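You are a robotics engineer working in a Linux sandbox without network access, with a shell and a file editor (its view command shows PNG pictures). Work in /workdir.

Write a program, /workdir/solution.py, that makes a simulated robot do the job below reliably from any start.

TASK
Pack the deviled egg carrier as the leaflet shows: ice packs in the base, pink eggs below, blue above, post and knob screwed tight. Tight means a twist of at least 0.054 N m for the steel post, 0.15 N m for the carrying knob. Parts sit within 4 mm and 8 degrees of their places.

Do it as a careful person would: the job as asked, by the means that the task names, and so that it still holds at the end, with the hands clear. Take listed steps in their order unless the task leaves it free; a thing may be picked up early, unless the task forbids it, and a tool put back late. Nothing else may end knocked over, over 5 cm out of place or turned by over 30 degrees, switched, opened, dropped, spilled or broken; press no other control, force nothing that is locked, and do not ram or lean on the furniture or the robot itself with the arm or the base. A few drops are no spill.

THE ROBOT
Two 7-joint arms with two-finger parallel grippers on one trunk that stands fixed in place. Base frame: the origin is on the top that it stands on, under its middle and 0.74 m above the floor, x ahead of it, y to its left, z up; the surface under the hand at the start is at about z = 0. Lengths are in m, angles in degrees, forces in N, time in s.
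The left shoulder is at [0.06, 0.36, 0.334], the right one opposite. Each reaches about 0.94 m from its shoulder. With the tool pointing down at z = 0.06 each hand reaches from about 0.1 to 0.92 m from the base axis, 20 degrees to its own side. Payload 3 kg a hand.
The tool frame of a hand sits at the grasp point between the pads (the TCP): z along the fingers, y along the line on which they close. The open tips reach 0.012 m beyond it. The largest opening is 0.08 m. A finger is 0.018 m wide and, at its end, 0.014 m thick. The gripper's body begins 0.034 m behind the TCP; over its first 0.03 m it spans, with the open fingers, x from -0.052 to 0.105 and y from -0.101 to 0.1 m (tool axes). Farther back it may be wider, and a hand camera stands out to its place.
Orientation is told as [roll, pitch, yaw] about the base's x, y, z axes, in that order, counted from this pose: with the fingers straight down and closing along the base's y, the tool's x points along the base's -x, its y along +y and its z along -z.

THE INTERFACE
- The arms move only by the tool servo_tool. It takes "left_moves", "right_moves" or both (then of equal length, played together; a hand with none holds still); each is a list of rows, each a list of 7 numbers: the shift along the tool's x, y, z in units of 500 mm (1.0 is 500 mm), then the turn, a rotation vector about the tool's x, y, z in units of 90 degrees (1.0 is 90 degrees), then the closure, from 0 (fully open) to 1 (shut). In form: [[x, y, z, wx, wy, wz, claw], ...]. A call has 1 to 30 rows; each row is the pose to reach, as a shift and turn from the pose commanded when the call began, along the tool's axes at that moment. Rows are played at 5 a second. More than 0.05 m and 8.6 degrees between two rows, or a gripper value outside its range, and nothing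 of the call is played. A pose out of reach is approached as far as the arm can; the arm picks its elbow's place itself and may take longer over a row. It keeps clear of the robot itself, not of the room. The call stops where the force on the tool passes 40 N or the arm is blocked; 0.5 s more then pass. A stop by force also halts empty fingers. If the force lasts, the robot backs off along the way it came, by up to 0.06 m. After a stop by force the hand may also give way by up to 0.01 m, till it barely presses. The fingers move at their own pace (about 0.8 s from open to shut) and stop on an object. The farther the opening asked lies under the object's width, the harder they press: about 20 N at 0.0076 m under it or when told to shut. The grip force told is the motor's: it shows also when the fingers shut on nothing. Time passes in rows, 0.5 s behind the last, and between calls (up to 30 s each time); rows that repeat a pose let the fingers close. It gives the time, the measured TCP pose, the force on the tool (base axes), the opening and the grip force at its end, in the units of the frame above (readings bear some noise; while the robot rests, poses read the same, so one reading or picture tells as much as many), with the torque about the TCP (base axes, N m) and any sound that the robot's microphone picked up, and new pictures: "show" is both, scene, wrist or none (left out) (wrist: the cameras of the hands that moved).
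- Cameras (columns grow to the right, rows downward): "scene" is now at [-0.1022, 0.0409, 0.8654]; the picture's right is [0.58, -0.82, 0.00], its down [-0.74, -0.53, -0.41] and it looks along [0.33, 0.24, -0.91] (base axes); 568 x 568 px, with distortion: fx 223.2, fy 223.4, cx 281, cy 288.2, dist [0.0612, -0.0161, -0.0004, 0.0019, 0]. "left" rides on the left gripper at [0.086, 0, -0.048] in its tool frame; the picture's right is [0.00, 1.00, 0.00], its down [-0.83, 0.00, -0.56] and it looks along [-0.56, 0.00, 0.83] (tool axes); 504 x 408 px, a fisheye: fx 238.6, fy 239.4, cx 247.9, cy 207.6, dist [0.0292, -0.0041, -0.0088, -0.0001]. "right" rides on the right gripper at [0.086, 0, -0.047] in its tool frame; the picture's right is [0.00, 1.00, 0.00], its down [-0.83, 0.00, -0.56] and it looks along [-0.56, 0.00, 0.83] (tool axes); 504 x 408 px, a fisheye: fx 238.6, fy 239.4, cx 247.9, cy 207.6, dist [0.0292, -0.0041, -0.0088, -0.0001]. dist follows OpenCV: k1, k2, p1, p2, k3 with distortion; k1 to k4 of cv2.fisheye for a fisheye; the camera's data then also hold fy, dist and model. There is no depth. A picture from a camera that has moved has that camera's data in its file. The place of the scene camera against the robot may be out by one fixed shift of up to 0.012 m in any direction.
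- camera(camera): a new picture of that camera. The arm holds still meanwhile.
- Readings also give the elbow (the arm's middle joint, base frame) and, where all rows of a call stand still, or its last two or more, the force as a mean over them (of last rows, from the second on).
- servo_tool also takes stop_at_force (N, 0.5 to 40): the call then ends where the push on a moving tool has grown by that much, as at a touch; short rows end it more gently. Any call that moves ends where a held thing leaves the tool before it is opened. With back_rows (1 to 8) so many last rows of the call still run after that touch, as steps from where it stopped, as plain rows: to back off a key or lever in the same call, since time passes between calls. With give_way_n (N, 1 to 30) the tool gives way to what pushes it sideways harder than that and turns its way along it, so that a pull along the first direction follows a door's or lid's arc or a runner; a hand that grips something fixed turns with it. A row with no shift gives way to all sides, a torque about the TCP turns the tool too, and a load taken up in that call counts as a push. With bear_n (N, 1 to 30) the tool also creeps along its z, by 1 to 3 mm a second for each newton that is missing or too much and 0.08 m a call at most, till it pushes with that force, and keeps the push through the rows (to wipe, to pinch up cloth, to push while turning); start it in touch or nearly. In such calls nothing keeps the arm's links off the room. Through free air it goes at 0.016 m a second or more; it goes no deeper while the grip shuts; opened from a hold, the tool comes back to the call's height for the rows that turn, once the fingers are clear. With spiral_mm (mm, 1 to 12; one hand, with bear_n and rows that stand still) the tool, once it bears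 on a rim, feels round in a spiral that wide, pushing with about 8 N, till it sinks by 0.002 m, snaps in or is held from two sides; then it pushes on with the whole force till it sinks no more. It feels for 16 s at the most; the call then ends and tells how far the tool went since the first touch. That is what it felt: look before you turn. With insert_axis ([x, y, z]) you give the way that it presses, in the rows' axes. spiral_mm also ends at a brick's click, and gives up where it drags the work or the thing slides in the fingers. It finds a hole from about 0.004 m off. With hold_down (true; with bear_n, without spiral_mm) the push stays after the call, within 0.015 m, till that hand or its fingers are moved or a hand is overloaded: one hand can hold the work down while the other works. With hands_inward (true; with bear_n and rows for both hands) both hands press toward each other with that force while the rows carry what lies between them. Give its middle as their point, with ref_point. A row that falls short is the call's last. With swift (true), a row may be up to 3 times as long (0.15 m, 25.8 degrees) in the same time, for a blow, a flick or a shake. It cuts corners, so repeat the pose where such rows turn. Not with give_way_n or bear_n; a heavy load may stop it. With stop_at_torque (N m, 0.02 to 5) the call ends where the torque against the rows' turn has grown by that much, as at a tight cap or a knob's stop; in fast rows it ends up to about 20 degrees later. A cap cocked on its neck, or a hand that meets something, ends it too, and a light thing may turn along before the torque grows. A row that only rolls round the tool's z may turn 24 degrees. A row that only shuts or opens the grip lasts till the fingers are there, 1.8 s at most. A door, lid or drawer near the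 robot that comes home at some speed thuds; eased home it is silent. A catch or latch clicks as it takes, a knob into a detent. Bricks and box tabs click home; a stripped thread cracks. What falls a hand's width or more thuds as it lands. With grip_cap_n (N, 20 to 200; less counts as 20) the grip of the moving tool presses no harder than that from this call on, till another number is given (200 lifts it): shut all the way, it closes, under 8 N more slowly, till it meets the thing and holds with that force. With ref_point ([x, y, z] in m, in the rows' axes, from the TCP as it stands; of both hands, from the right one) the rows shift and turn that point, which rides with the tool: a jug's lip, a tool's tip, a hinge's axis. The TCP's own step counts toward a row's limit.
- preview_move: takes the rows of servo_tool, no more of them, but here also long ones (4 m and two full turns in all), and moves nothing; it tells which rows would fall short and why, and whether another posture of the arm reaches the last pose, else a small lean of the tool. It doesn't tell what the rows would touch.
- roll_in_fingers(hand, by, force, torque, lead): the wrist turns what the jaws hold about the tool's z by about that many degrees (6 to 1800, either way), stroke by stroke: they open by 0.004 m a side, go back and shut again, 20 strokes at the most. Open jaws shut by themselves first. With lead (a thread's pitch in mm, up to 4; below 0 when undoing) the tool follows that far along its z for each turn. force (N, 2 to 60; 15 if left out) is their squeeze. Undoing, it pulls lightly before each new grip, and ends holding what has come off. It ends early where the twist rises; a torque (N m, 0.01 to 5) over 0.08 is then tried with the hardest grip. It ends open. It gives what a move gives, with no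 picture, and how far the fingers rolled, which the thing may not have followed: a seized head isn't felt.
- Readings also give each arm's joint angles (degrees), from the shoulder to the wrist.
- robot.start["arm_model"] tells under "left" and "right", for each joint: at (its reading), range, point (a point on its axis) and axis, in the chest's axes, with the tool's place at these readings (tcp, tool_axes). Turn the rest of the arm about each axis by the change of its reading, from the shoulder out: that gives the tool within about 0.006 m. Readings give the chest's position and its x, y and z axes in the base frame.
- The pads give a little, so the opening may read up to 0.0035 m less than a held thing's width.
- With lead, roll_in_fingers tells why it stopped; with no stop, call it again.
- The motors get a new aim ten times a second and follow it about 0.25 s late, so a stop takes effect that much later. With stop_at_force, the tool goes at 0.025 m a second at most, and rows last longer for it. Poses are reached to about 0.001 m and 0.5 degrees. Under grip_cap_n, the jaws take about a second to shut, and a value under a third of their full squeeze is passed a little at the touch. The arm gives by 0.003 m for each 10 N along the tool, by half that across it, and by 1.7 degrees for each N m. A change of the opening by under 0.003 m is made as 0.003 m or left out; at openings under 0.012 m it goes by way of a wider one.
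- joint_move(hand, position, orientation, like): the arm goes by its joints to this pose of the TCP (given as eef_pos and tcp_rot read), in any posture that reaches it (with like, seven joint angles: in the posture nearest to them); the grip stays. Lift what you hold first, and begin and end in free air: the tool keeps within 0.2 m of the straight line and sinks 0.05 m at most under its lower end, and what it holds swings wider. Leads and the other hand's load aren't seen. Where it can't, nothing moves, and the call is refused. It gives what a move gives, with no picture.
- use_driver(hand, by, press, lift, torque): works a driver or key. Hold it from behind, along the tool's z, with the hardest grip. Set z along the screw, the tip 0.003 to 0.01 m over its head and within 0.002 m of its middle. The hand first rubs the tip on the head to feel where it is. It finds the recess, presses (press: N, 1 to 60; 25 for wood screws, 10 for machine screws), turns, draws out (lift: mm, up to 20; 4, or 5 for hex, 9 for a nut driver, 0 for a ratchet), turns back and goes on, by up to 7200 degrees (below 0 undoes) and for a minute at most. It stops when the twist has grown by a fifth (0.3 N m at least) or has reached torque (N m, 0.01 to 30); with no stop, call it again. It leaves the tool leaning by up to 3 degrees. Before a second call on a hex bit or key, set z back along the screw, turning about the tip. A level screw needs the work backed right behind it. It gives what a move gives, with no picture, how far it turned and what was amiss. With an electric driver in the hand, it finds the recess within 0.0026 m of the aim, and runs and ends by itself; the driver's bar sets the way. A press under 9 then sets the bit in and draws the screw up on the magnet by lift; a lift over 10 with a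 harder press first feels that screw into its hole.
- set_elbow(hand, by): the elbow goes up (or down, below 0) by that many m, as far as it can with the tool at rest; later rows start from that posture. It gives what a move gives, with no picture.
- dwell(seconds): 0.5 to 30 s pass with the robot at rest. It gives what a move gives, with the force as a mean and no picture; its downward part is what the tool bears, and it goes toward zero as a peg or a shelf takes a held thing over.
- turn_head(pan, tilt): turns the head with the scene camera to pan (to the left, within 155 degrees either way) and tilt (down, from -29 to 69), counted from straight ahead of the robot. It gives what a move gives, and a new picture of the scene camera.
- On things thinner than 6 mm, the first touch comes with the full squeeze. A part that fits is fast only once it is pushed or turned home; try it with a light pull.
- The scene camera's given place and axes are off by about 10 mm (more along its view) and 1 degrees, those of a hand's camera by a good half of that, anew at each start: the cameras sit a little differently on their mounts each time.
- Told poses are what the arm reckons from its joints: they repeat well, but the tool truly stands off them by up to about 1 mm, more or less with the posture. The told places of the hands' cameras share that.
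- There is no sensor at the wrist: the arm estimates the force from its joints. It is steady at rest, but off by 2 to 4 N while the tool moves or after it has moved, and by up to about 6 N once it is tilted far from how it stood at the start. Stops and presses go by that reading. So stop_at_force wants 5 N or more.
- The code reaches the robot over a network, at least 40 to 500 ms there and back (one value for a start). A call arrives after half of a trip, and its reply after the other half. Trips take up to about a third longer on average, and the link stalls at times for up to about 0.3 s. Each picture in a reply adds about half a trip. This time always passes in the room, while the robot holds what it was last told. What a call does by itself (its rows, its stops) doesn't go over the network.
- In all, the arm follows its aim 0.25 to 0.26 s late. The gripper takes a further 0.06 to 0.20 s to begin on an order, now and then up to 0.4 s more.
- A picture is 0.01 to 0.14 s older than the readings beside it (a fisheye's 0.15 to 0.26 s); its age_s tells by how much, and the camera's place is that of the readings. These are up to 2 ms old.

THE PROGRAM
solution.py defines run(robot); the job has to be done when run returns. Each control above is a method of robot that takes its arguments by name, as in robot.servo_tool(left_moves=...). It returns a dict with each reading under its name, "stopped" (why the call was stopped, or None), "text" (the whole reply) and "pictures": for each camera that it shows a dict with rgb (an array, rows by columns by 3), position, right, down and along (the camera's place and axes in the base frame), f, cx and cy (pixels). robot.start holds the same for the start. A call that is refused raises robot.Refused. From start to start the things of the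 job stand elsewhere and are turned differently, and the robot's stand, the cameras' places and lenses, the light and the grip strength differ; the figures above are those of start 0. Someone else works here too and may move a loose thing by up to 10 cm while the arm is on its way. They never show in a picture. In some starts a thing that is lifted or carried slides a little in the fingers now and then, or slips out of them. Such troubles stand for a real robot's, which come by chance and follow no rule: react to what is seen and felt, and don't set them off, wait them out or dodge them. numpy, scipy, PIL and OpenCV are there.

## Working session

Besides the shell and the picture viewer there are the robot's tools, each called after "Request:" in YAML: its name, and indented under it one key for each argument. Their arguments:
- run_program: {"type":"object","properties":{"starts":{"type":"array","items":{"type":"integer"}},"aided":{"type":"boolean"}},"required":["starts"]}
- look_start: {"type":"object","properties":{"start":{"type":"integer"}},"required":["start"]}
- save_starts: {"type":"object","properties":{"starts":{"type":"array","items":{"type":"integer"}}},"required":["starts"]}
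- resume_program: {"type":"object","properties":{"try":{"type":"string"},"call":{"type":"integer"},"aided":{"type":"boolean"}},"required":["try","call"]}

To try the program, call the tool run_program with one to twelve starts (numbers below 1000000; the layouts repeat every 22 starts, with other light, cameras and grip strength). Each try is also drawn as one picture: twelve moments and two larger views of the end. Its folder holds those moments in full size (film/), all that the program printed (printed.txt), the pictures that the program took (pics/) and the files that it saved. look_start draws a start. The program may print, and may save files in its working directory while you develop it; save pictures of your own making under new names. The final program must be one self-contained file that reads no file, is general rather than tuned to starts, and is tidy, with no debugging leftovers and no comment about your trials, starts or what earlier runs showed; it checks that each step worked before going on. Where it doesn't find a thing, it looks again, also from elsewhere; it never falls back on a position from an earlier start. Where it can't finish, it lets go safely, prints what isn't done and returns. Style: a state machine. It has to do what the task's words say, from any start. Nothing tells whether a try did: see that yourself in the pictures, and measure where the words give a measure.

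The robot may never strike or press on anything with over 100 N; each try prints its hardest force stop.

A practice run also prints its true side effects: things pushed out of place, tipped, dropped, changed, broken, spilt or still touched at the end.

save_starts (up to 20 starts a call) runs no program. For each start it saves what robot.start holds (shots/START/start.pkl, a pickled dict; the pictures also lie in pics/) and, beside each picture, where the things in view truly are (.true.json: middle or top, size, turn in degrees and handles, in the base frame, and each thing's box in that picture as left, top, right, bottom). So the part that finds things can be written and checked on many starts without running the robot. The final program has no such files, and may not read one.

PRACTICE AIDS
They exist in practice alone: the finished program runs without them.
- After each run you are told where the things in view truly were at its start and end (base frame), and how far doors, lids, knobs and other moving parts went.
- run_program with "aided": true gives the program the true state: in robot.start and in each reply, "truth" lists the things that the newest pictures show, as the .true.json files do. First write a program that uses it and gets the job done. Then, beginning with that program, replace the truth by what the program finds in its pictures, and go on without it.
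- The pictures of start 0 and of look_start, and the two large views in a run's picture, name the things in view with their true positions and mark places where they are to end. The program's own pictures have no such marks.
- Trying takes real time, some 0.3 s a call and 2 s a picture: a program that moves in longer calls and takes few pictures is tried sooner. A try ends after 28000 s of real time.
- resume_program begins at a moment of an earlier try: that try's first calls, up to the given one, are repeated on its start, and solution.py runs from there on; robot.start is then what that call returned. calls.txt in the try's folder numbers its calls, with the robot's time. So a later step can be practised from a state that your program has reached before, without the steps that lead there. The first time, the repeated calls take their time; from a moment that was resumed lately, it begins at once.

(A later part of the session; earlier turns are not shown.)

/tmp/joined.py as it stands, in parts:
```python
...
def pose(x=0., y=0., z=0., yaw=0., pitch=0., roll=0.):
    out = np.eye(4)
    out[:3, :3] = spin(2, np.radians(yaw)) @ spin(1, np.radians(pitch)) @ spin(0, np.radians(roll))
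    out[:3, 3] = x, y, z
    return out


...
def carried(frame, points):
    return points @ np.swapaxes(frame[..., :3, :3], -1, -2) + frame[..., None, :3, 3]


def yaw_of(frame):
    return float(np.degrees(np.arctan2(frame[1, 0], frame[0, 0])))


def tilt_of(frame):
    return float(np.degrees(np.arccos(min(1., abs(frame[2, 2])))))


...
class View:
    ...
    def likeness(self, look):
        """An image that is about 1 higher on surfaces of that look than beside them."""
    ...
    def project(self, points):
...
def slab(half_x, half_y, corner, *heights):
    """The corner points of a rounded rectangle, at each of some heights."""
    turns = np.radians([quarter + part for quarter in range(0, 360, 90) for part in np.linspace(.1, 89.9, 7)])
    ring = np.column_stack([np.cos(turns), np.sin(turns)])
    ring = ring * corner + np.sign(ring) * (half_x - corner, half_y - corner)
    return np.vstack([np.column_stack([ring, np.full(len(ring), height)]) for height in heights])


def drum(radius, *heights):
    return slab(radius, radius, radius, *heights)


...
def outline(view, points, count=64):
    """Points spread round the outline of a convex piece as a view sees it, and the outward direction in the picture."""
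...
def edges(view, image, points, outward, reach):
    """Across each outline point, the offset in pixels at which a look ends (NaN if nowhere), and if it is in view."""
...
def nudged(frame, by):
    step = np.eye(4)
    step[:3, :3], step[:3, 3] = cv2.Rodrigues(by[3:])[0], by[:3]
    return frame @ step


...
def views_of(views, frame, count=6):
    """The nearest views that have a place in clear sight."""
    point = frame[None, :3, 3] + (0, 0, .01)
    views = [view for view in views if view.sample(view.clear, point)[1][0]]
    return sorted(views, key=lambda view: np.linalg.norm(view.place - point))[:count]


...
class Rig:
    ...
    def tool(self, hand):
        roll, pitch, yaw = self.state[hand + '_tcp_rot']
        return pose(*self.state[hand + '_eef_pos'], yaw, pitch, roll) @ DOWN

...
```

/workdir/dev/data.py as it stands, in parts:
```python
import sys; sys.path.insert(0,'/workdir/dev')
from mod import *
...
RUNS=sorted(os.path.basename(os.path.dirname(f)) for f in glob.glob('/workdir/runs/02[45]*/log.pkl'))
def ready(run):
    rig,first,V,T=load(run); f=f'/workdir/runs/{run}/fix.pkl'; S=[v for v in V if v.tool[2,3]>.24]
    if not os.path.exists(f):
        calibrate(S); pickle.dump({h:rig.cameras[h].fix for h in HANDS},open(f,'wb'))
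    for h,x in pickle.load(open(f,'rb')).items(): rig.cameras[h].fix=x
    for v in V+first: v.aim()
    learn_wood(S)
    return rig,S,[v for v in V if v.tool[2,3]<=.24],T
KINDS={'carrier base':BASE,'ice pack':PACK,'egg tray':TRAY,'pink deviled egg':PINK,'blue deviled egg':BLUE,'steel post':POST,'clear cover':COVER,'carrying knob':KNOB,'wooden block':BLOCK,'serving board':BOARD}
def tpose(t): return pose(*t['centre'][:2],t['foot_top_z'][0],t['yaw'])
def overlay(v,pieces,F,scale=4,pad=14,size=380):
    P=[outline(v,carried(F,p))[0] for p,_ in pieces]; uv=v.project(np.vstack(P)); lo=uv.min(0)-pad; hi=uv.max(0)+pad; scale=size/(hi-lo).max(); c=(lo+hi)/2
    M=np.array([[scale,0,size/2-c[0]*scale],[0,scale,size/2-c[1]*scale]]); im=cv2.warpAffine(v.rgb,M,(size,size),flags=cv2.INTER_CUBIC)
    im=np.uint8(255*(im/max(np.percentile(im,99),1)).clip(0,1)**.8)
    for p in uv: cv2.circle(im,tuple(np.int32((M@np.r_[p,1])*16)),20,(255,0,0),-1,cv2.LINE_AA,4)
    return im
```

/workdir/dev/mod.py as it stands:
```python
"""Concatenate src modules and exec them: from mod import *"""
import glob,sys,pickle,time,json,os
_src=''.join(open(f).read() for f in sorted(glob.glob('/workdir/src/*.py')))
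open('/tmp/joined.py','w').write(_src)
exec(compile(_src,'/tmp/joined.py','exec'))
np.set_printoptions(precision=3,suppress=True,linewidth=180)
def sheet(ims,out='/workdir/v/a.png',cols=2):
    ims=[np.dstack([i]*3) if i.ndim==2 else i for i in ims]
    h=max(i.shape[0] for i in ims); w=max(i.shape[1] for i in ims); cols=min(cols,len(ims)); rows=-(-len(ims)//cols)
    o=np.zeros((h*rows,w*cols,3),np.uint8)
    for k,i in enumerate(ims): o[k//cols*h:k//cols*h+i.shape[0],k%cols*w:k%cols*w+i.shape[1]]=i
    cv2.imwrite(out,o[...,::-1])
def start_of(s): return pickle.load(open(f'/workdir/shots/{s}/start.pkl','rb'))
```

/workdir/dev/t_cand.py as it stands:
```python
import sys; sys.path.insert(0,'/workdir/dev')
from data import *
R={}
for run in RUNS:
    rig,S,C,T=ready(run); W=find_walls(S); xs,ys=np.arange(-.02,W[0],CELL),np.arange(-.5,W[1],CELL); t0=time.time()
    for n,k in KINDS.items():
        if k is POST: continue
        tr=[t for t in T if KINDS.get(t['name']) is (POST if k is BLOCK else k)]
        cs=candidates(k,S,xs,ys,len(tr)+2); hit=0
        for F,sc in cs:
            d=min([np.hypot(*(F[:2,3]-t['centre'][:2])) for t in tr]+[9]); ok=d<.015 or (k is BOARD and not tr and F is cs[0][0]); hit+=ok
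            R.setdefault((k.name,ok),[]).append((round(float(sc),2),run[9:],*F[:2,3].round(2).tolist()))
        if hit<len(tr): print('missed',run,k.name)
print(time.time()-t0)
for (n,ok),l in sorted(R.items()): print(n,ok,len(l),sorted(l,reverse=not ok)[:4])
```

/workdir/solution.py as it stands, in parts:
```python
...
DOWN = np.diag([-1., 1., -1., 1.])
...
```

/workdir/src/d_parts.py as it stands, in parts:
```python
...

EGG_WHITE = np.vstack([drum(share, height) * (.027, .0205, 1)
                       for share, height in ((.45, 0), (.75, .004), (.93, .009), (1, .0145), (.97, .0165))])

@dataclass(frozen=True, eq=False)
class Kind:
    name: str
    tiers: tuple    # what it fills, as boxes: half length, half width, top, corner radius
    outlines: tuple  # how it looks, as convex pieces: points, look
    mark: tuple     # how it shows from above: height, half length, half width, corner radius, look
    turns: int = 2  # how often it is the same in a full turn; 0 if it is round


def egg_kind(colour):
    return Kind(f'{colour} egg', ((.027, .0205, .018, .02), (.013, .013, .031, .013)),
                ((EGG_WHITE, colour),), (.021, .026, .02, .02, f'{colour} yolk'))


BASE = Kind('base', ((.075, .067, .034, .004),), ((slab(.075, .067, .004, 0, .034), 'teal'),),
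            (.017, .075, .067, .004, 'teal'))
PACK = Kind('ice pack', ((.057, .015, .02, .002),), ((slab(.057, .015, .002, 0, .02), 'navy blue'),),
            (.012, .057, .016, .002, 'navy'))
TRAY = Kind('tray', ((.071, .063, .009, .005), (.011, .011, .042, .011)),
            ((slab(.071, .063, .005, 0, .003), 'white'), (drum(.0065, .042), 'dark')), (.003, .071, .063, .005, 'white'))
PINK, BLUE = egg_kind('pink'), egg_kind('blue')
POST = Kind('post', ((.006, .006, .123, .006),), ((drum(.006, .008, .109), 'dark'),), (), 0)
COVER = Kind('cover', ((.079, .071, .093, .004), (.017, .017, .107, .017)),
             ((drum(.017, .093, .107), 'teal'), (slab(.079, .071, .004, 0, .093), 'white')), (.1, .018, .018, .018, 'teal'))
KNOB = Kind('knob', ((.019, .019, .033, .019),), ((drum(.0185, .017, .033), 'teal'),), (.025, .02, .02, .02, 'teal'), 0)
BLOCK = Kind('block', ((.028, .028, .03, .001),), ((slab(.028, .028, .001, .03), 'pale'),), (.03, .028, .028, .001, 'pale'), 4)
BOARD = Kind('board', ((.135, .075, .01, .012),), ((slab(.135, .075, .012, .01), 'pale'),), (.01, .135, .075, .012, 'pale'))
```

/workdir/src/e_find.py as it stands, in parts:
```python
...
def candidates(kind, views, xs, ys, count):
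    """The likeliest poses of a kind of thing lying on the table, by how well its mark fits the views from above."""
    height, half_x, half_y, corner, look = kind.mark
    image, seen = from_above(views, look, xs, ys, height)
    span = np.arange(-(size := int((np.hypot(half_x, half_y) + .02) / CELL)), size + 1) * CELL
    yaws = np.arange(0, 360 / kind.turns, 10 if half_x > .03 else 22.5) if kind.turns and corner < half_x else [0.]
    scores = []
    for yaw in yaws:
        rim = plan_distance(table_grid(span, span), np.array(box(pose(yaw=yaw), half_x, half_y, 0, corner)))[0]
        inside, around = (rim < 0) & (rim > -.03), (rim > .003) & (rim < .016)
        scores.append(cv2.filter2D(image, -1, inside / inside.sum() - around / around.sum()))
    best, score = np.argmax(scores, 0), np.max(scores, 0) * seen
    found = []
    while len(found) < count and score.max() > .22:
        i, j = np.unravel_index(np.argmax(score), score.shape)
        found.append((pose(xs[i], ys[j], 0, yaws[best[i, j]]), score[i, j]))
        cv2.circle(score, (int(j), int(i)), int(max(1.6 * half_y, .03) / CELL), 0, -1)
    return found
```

View /workdir/v/a.png

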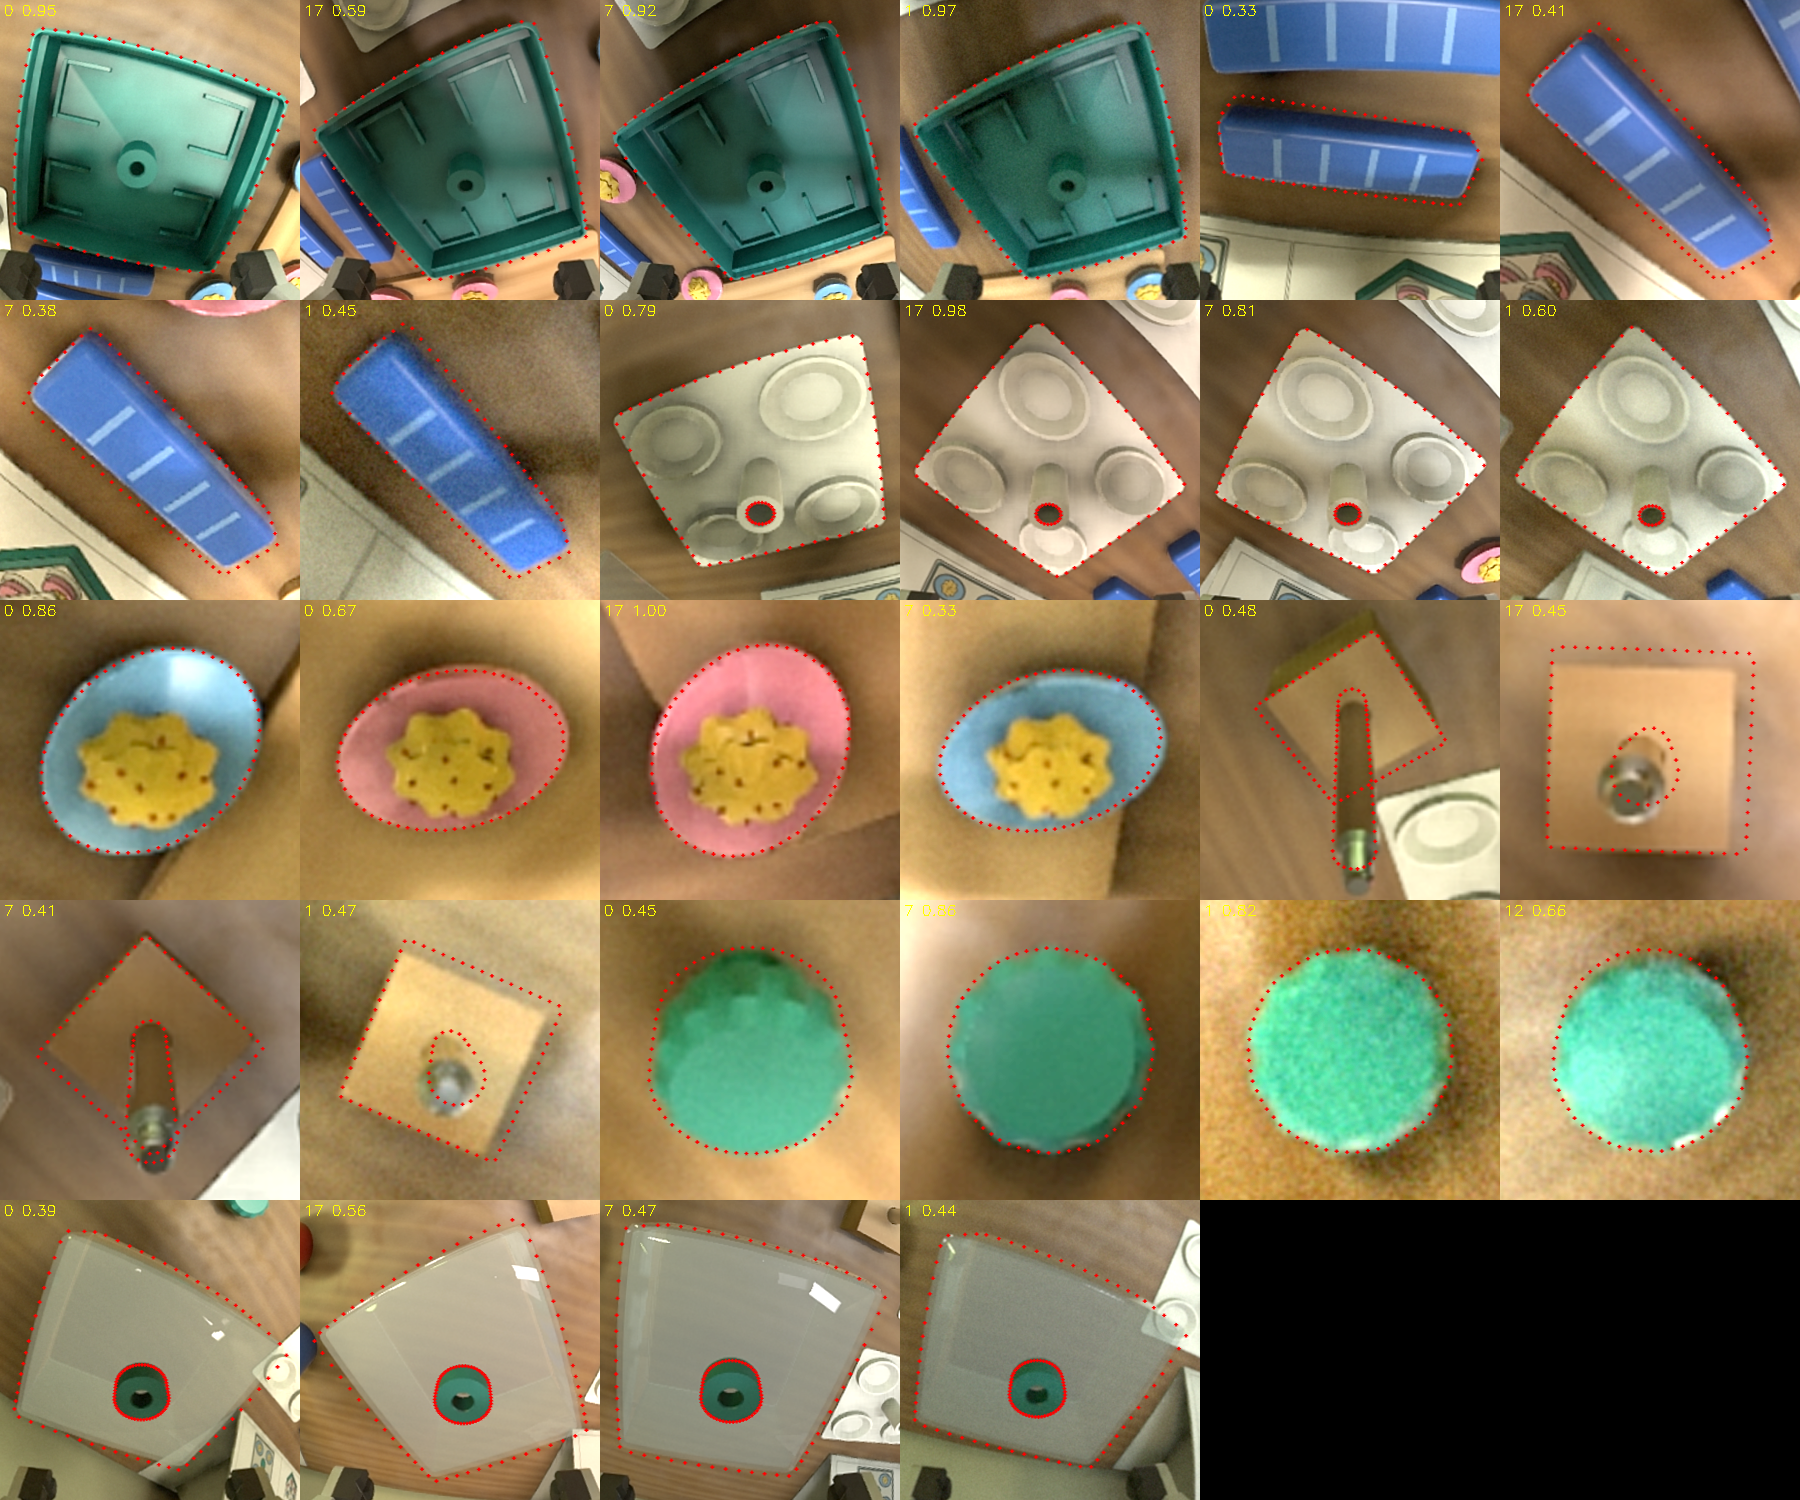

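```bash
cd /workdir && cat > dev/t_shape.py <<'E'
import sys; sys.path.insert(0,'/workdir/dev')
from data import *
from scipy.spatial import cKDTree
def rr(hx,hy,c,z0,z1,b0,b1): return np.vstack([slab(hx-b0,hy-b0,max(c-b0,1e-4),z0),slab(hx,hy,c,z0+b0,z1-b1),slab(hx-b1,hy-b1,max(c-b1,1e-4),z1)])
M={'base':(lambda p:[(np.vstack([slab(p[0],p[1],p[2],p[3]),slab(p[4],p[5],p[2],0)]),'teal')],[.075,.067,.004,.034,.075,.067]),
 'pack':(lambda p:[(rr(p[0],p[1],p[2],0,.02,p[3],p[4]),'navy blue')],[.057,.015,.004,.002,.002]),
 'tray':(lambda p:[(slab(p[0],p[1],p[2],0,p[3]),'white'),(drum(p[4],p[5]),'dark')],[.071,.063,.005,.003,.0065,.042]),
 'egg':(lambda p,c='pink':[(np.vstack([drum(s,h)*(p[0],p[1],1) for s,h in((p[4],0),(p[5],.006),(1,p[2]),(p[6],p[3]))]),c)],[.027,.0205,.0135,.0165,.55,.85,.97]),
 'knob':(lambda p:[(np.vstack([drum(p[0],p[1],p[2]),drum(p[3],.033)]),'teal')],[.0185,.017,.03,.016]),
 'cover':(lambda p:[(drum(p[0],p[1],p[2]),'teal'),(np.vstack([slab(p[3],p[4],p[5],p[6]),slab(p[7],p[8],p[5],0)]),'white')],[.017,.093,.107,.075,.067,.004,.093,.079,.071]),
 'block':(lambda p:[(slab(p[0],p[0],.001,p[1]),'pale')],[.025,.03])}
D=[ready(r) for r in RUNS]
for name in sys.argv[1:]:
    f,p=M[name]; p=np.array(p,float); p0=p.copy(); items=[]
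    for rig,S,C,T in D:
        for v in S+C:
            for t in v.truth:
                k=KINDS.get(t['name']); k=BLOCK if k is POST and name=='block' else k
                if k is None or k.name.split()[-1]!=name or t['tilt'] or t['name']=='wooden block': continue
                F=tpose(t)
                if name=='block': F[2,3]=0
                if np.linalg.norm(v.place-F[:3,3])<(.4 if name in('block','cover','knob','base') else .3) and views_of([v],F):
                    if name=='block': F=max([fit(f(p),F@pose(yaw=a),[v],FLAT) for a in range(0,90,15)],key=lambda r:r[1])[0]; F[:2,3]=t['centre'][:2]
                    items.append((v,F,(lambda p,c=k.name.split()[0]:f(p,c)) if name=='egg' else f))
    doubt=np.array([.001,.001,.0005,1e-5,1e-5,.02]); sc=np.where(p>.2,.05,.001)
    for it in range(6):
        H=np.diag(.3/sc**2); g=.3*(p-p0)/sc**2; Q=[]
        for v,F,ff in items:
            pieces=ff(p); A,q,n=fit(pieces,F,[v],doubt,(5,3,3)); Q.append(q)
            if q<.3: continue
            r=[];Jp=[];Jq=[]
            for i,(c,look) in enumerate(pieces):
                P,o=outline(v,carried(A,c)); e,seen=edges(v,v.likeness(look),P,o,4); u=~np.isnan(e); P,o,e=P[u],o[u],e[u]; uv=v.project(P); own=carried(np.linalg.inv(A),P)
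                r.append(-e); Jq.append(np.column_stack([((v.project(carried(nudged(A,s),own))-uv)*o).sum(1)/1e-5 for s in np.eye(6)*1e-5]))
                cols=[]
                P0,o0=outline(v,carried(A,c),400); u0=v.project(P0); j0=cKDTree(u0).query(uv)[1]; d0=((u0[j0]-uv)*o0[j0]).sum(1)
                for s in np.diag(sc):
                    P2,o2=outline(v,carried(A,ff(p+s)[i][0]),400); u2=v.project(P2); j=cKDTree(u2).query(uv)[1]; cols.append((((u2[j]-uv)*o2[j]).sum(1)-d0)/s.max())
                Jp.append(np.column_stack(cols))
            r,Jp,Jq=np.concatenate(r),np.vstack(Jp),np.vstack(Jq); w=1/(1+(r/1.5)**2)**2/4
            b=np.linalg.inv(F)@A; by=np.r_[b[:3,3],Rotation.from_matrix(b[:3,:3]).as_rotvec()]
            Hqq=(Jq.T*w)@Jq+np.diag(doubt**-2); Hpq=(Jp.T*w)@Jq; gq=(Jq.T*w)@r+by/doubt**2
            H+=(Jp.T*w)@Jp-Hpq@np.linalg.solve(Hqq,Hpq.T); g+=(Jp.T*w)@r-Hpq@np.linalg.solve(Hqq,gq)
        p=p-np.linalg.solve(H,g)
    print(name,len(items),'q',np.percentile(Q,(10,50)).round(2),(p*1000).round(1))
E
(python3 dev/t_shape.py base pack tray knob & python3 dev/t_shape.py egg cover block; wait)
```

```text
base 59 q [0.38 0.77] [74.5 66.2  5.7 33.8 73.  65.7]
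pack 81 q [0.7  0.94] [56.4 14.4  4.7  4.3  1.4]
tray 34 q [0.59 0.9 ] [70.3 62.3  4.7  5.5  6.5 43.1]
knob 46 q [0.48 0.73] [18.2 19.3 29.8 16.2]
egg 121 q [0.35 0.85] [  25.3   19.1   14.9   17.3  271.7  582.7 1070. ]
cover 58 q [0.53 0.75] [ 16.8  92.3 108.6  77.7  69.8   4.6  91.7  76.7  69. ]
block 42 q [0.75 0.89] [25.1 34.1]
```

```bash
cd /workdir && python3 - <<'E'
s=open('src/d_parts.py').read()
i=s.index("EGG_WHITE"); j=s.index("@dataclass")
s=s[:i]+s[j:]
i=s.index("def egg_kind")
s=s[:i]+'''def egg_kind(colour):
    white = [drum(share, height) * (.027, .0205, 1) for share, height in ((.4, 0), (.68, .006), (.93, .014), (1, .017))]
    return Kind(f'{colour} egg', ((.027, .0205, .018, .02), (.013, .013, .031, .013)),
                ((np.vstack(white), colour),), (.021, .024, .024, .024, .011, colour))


BASE = Kind('base', ((.075, .067, .034, .005),),
            ((np.vstack([slab(.0737, .0659, .0055, 0), slab(.0747, .0666, .0055, .034)]), 'teal'),),
            (.017, .075, .067, .005, .03, 'teal'))
PACK = Kind('ice pack', ((.057, .015, .02, .004),),
            ((np.vstack([slab(.0528, .0108, .001, 0), slab(.0566, .0146, .0047, .004, .0185),
                         slab(.0551, .0131, .003, .02)]), 'navy blue'),), (.012, .057, .016, .004, .02, 'navy'))
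TRAY = Kind('tray', ((.071, .063, .009, .005), (.011, .011, .042, .011)),
            ((slab(.0706, .0626, .0047, 0, .004), 'white'), (drum(.0065, .0425), 'dark')),
            (.003, .071, .063, .005, .03, 'white'))
PINK, BLUE = egg_kind('pink'), egg_kind('blue')
POST = Kind('post', ((.006, .006, .123, .006),), ((drum(.006, .008, .109), 'dark'),), (), 0)
COVER = Kind('cover', ((.079, .071, .093, .004), (.017, .017, .107, .017)),
             ((drum(.0168, .0925, .1075), 'teal'), (slab(.0777, .0698, .0046, 0, .092), 'white')),
             (.1, .018, .018, .018, .02, 'teal'))
KNOB = Kind('knob', ((.019, .019, .033, .019),), ((np.vstack([drum(.0183, .019, .03), drum(.0163, .033)]), 'teal'),),
            (.025, .02, .02, .02, .02, 'teal'), 0)
BLOCK = Kind('block', ((.028, .028, .034, .001),), ((slab(.025, .025, .001, .034), 'pale'),),
             (.034, .025, .025, .001, .017, 'pale'), 4)
BOARD = Kind('board', ((.135, .075, .01, .012),), ((slab(.135, .075, .012, .01), 'pale'),),
             (.01, .135, .075, .012, .03, 'pale'))
'''
s=s.replace("height, half length, half width, corner radius, look","height, half length, half width, corner radius, band width, look")
open('src/d_parts.py','w').write(s)
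s=open('src/e_find.py').read()
s=s.replace("height, half_x, half_y, corner, look = kind.mark","height, half_x, half_y, corner, band, look = kind.mark").replace("(rim > -.03)","(rim > -band)")
open('src/e_find.py','w').write(s)
import sys; sys.path.insert(0,'dev')
from data import *
for run in RUNS[:6]:
    rig,S,C,T=ready(run)
    print([(t['name'][:6],t['centre'],t['size'],t['yaw'],t['foot_top_z']) for t in T if t['name'] in('wooden block','serving board','drip rack','leaflet')])
E
python3 dev/t_close.py base,pack,tray,egg,post,knob,cover 3; python3 dev/t_cand.py | grep -i "egg\|block\|miss"
```

```text
[('leafle', [0.629, 0.443, 0.133], [0.42, 0.193, 0.265], -91.0, [0.0, 0.265]), ('servin', [0.352, 0.63, 0.005], [0.15, 0.27, 0.01], -90.0, [0.0, 0.01]), ('wooden', [0.238, 0.073, 0.017], [0.05, 0.05, 0.034], -78.0, [0.0, 0.034]), ('drip r', [0.417, -0.405, 0.025], [0.38, 0.096, 0.05], -90.0, [0.0, 0.05])]
[]
[('wooden', [0.263, -0.17, 0.017], [0.05, 0.05, 0.034], -89.0, [0.0, 0.034]), ('servin', [0.352, 0.33, 0.005], [0.15, 0.27, 0.01], -90.0, [0.0, 0.01])]
[]
[('leafle', [0.622, 0.353, 0.133], [0.42, 0.193, 0.265], -89.0, [0.0, 0.265]), ('servin', [0.352, 0.53, 0.005], [0.15, 0.27, 0.01], -90.0, [0.0, 0.01]), ('wooden', [0.234, -0.078, 0.017], [0.05, 0.05, 0.034], -85.0, [0.0, 0.034])]
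[('servin', [0.352, 0.33, 0.005], [0.15, 0.27, 0.01], -90.0, [0.0, 0.01]), ('wooden', [0.151, -0.129, 0.017], [0.05, 0.05, 0.034], -62.0, [0.0, 0.034])]
base 13 mean [0.16 0.15 0.02 0.79 0.15 0.14 0.46 0.58 0.96] sd [1.05 0.89 0.32 0.15 0.97 0.72 1.29 0.26 0.03] minq 0.52
pack 13 mean [ 0.78  0.14  0.1   0.92  0.86 -0.09 -0.48  1.13  0.97] sd [1.05 0.76 0.29 0.08 0.8  0.71 1.31 0.46 0.04] minq 0.77
tray 13 mean [ 0.08  0.15 -0.2   0.81 -0.2   0.11  0.88  0.23  0.97] sd [0.82 0.73 0.66 0.15 0.85 0.55 1.33 0.14 0.03] minq 0.57
egg 15 mean [ 0.52 -0.23 -0.72  0.71  0.41 -0.15  0.5   1.58  0.74] sd [0.97 0.63 1.52 0.29 1.13 0.67 0.85 1.   0.31] minq 0.0
block 13 mean [ 0.    0.    0.03  0.87 -0.58 -0.13  1.28  1.46  0.87] sd [0.01 0.01 0.04 0.15 1.35 0.7  1.63 2.09 0.14] minq 0.5
knob 10 mean [1.12 0.84 1.3  0.73 0.22 1.26 0.32 6.38 0.85] sd [1.03 0.71 5.47 0.14 2.05 1.33 2.39 5.36 0.1 ] minq 0.43
cover 12 mean [1.31 0.62 0.07 0.61 2.01 0.75 0.8  1.68 0.69] sd [1.03 0.63 0.48 0.12 3.02 1.1  1.5  1.42 0.09] minq 0.45
missed 025_start1 blue egg
block False 26 [(0.71, '15', 0.44, -0.5), (0.67, '12', 0.44, -0.44), (0.64, '8', 0.41, -0.45), (0.64, '15', 0.39, -0.5)]
block True 13 [(0.62, '17', 0.23, -0.24), (0.66, '7', 0.26, -0.17), (0.72, '19', 0.27, 0.09), (0.74, '0', 0.24, 0.07)]
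blue egg False 18 [(0.42, '3', 0.27, -0.37), (0.42, '15', 0.47, -0.04), (0.38, '19', 0.26, -0.37), (0.38, '0', 0.26, -0.37)]
blue egg True 52 [(0.44, '19', 0.54, 0.72), (0.46, '12', 0.47, 0.44), (0.47, '17', 0.4, 0.36), (0.48, '1', 0.38, 0.3)]
pink egg True 52 [(0.44, '3', 0.47, 0.72), (0.46, '2', 0.52, 0.77), (0.55, '7', 0.42, 0.24), (0.57, '3', 0.15, 0.56)]
```

```bash
cd /workdir && cat > dev/t_err.py <<'E'
import sys; sys.path.insert(0,'/workdir/dev')
from data import *
def errs(rig,C,show=None):
    E={}
    for v in C:
        aim=(v.tool@(0,0,.075,1))[:3]; t=min([t for t in v.truth if t['name'] in KINDS and KINDS[t['name']] not in(BLOCK,BOARD)],key=lambda t:np.hypot(*(aim[:2]-t['centre'][:2]))); k=KINDS[t['name']]
        if k not in(BASE,PACK,TRAY,PINK,BLUE,COVER) or t['tilt']: continue
        F=tpose(t); B,q,_=fit(k.outlines,F,[v],np.array([.02,.02,.01,.003,.003,.5]))
        if q<.45: print('   low',k.name,q,t['centre']); continue
        E.setdefault(v.hand,[]).append((np.linalg.inv(pose(*F[:3,3],yaw_of(v.tool@DOWN)))@B)[:3,3]*1000)
    return {h:np.array(e) for h,e in E.items()}
if __name__=='__main__':
    A=[];W=[]
    for run in RUNS:
        rig,S,C,T=ready(run)
        for h,e in errs(rig,C).items():
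            print(run,h,len(e),e.mean(0).round(1),e.std(0).round(1))
            if len(e)>2: A.append(e.mean(0)); W.append(e.std(0,ddof=1))
    print('between',np.mean(A,0),np.std(A,0),'within',np.mean(W,0))
E
python3 dev/t_err.py
```

```text
024_start0 left 5 [0.6 0.6 1. ] [0.9 0.4 0.5]
024_start0 right 1 [1.3 1.3 0.6] [0. 0. 0.]
024_start17 left 1 [-0.3 -0.2  0.2] [0. 0. 0.]
024_start17 right 4 [ 0.7  0.9 -1.4] [0.7 0.3 0.6]
   low blue egg 0.328125 [0.414, 0.383, 0.026]
024_start7 right 4 [-1.  -0.   0.5] [0.8 0.2 0.7]
   low blue egg 0.0 [0.4, 0.31, 0.026]
025_start1 right 4 [-0.4 -0.3  0.7] [0.6 0.2 0.9]
025_start12 left 4 [ 0.7 -0.   1.8] [0.6 0.3 0.7]
025_start12 right 1 [1.  0.5 1. ] [0. 0. 0.]
025_start13 left 1 [-0.3  0.7  1.6] [0. 0. 0.]
025_start13 right 4 [0.5 0.9 2. ] [0.4 0.3 0.5]
025_start15 left 5 [ 0.9 -0.6 -0.6] [0.5 0.7 0.8]
025_start15 right 1 [-0.2  0.1 -0.7] [0. 0. 0.]
025_start19 left 5 [-0.1 -0.3  0.2] [0.3 0.4 0.3]
025_start19 right 1 [ 1.  -0.3 -0.7] [0. 0. 0.]
025_start2 left 5 [ 0.7 -0.9  1.8] [0.6 0.5 0.5]
025_start2 right 1 [1.  0.5 1.4] [0. 0. 0.]
025_start3 left 3 [ 1.2 -0.5 -2.3] [0.4 0.5 0.4]
025_start3 right 1 [ 2.7  2.2 -1.9] [0. 0. 0.]
   low blue egg 0.26229508196721313 [0.479, 0.29, 0.026]
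025_start5 right 4 [-0.6  0.8  2.3] [0.9 0.3 0.7]
025_start8 right 4 [ 0.7  0.6 -0.7] [0.5 0.1 0.5]
025_start9 left 1 [ 0.1 -0.1 -0.1] [0. 0. 0.]
025_start9 right 3 [-0.7 -0.3 -0.6] [0.4 0.4 0.9]
between [0.252 0.054 0.371] [0.685 0.581 1.354] within [0.692 0.393 0.709]
```

```bash
cd /workdir && python3 - <<'E'
import sys; sys.path.insert(0,'/workdir/dev')
from data import *
ims=[]
for run in RUNS:
    rig,S,C,T=ready(run)
    for v in C:
        aim=(v.tool@(0,0,.075,1))[:3]; t=min([t for t in v.truth if t['name'] in KINDS and KINDS[t['name']] not in(BLOCK,BOARD)],key=lambda t:np.hypot(*(aim[:2]-t['centre'][:2]))); k=KINDS[t['name']]
        if k not in(PINK,BLUE): continue
        F=tpose(t); B,q,_=fit(k.outlines,F,[v],FREE)
        if q<.6 or t['tilt']:
            im=overlay(v,k.outlines,B,size=240); cv2.putText(im,f'{run[9:]} q{q:.2f} t{t["tilt"]} {tilt_of(B):.0f}',(3,15),0,.5,(255,255,0)); ims.append(im)
            keep=v.rgb; v.rgb=np.uint8(np.dstack([v.likeness('white'),v.likeness('yolk'),v.likeness(k.outlines[0][1])])*255); ims.append(overlay(v,k.outlines,B,size=240)); v.rgb=keep
sheet(ims,cols=8)
E
```

```text
(no output)
```

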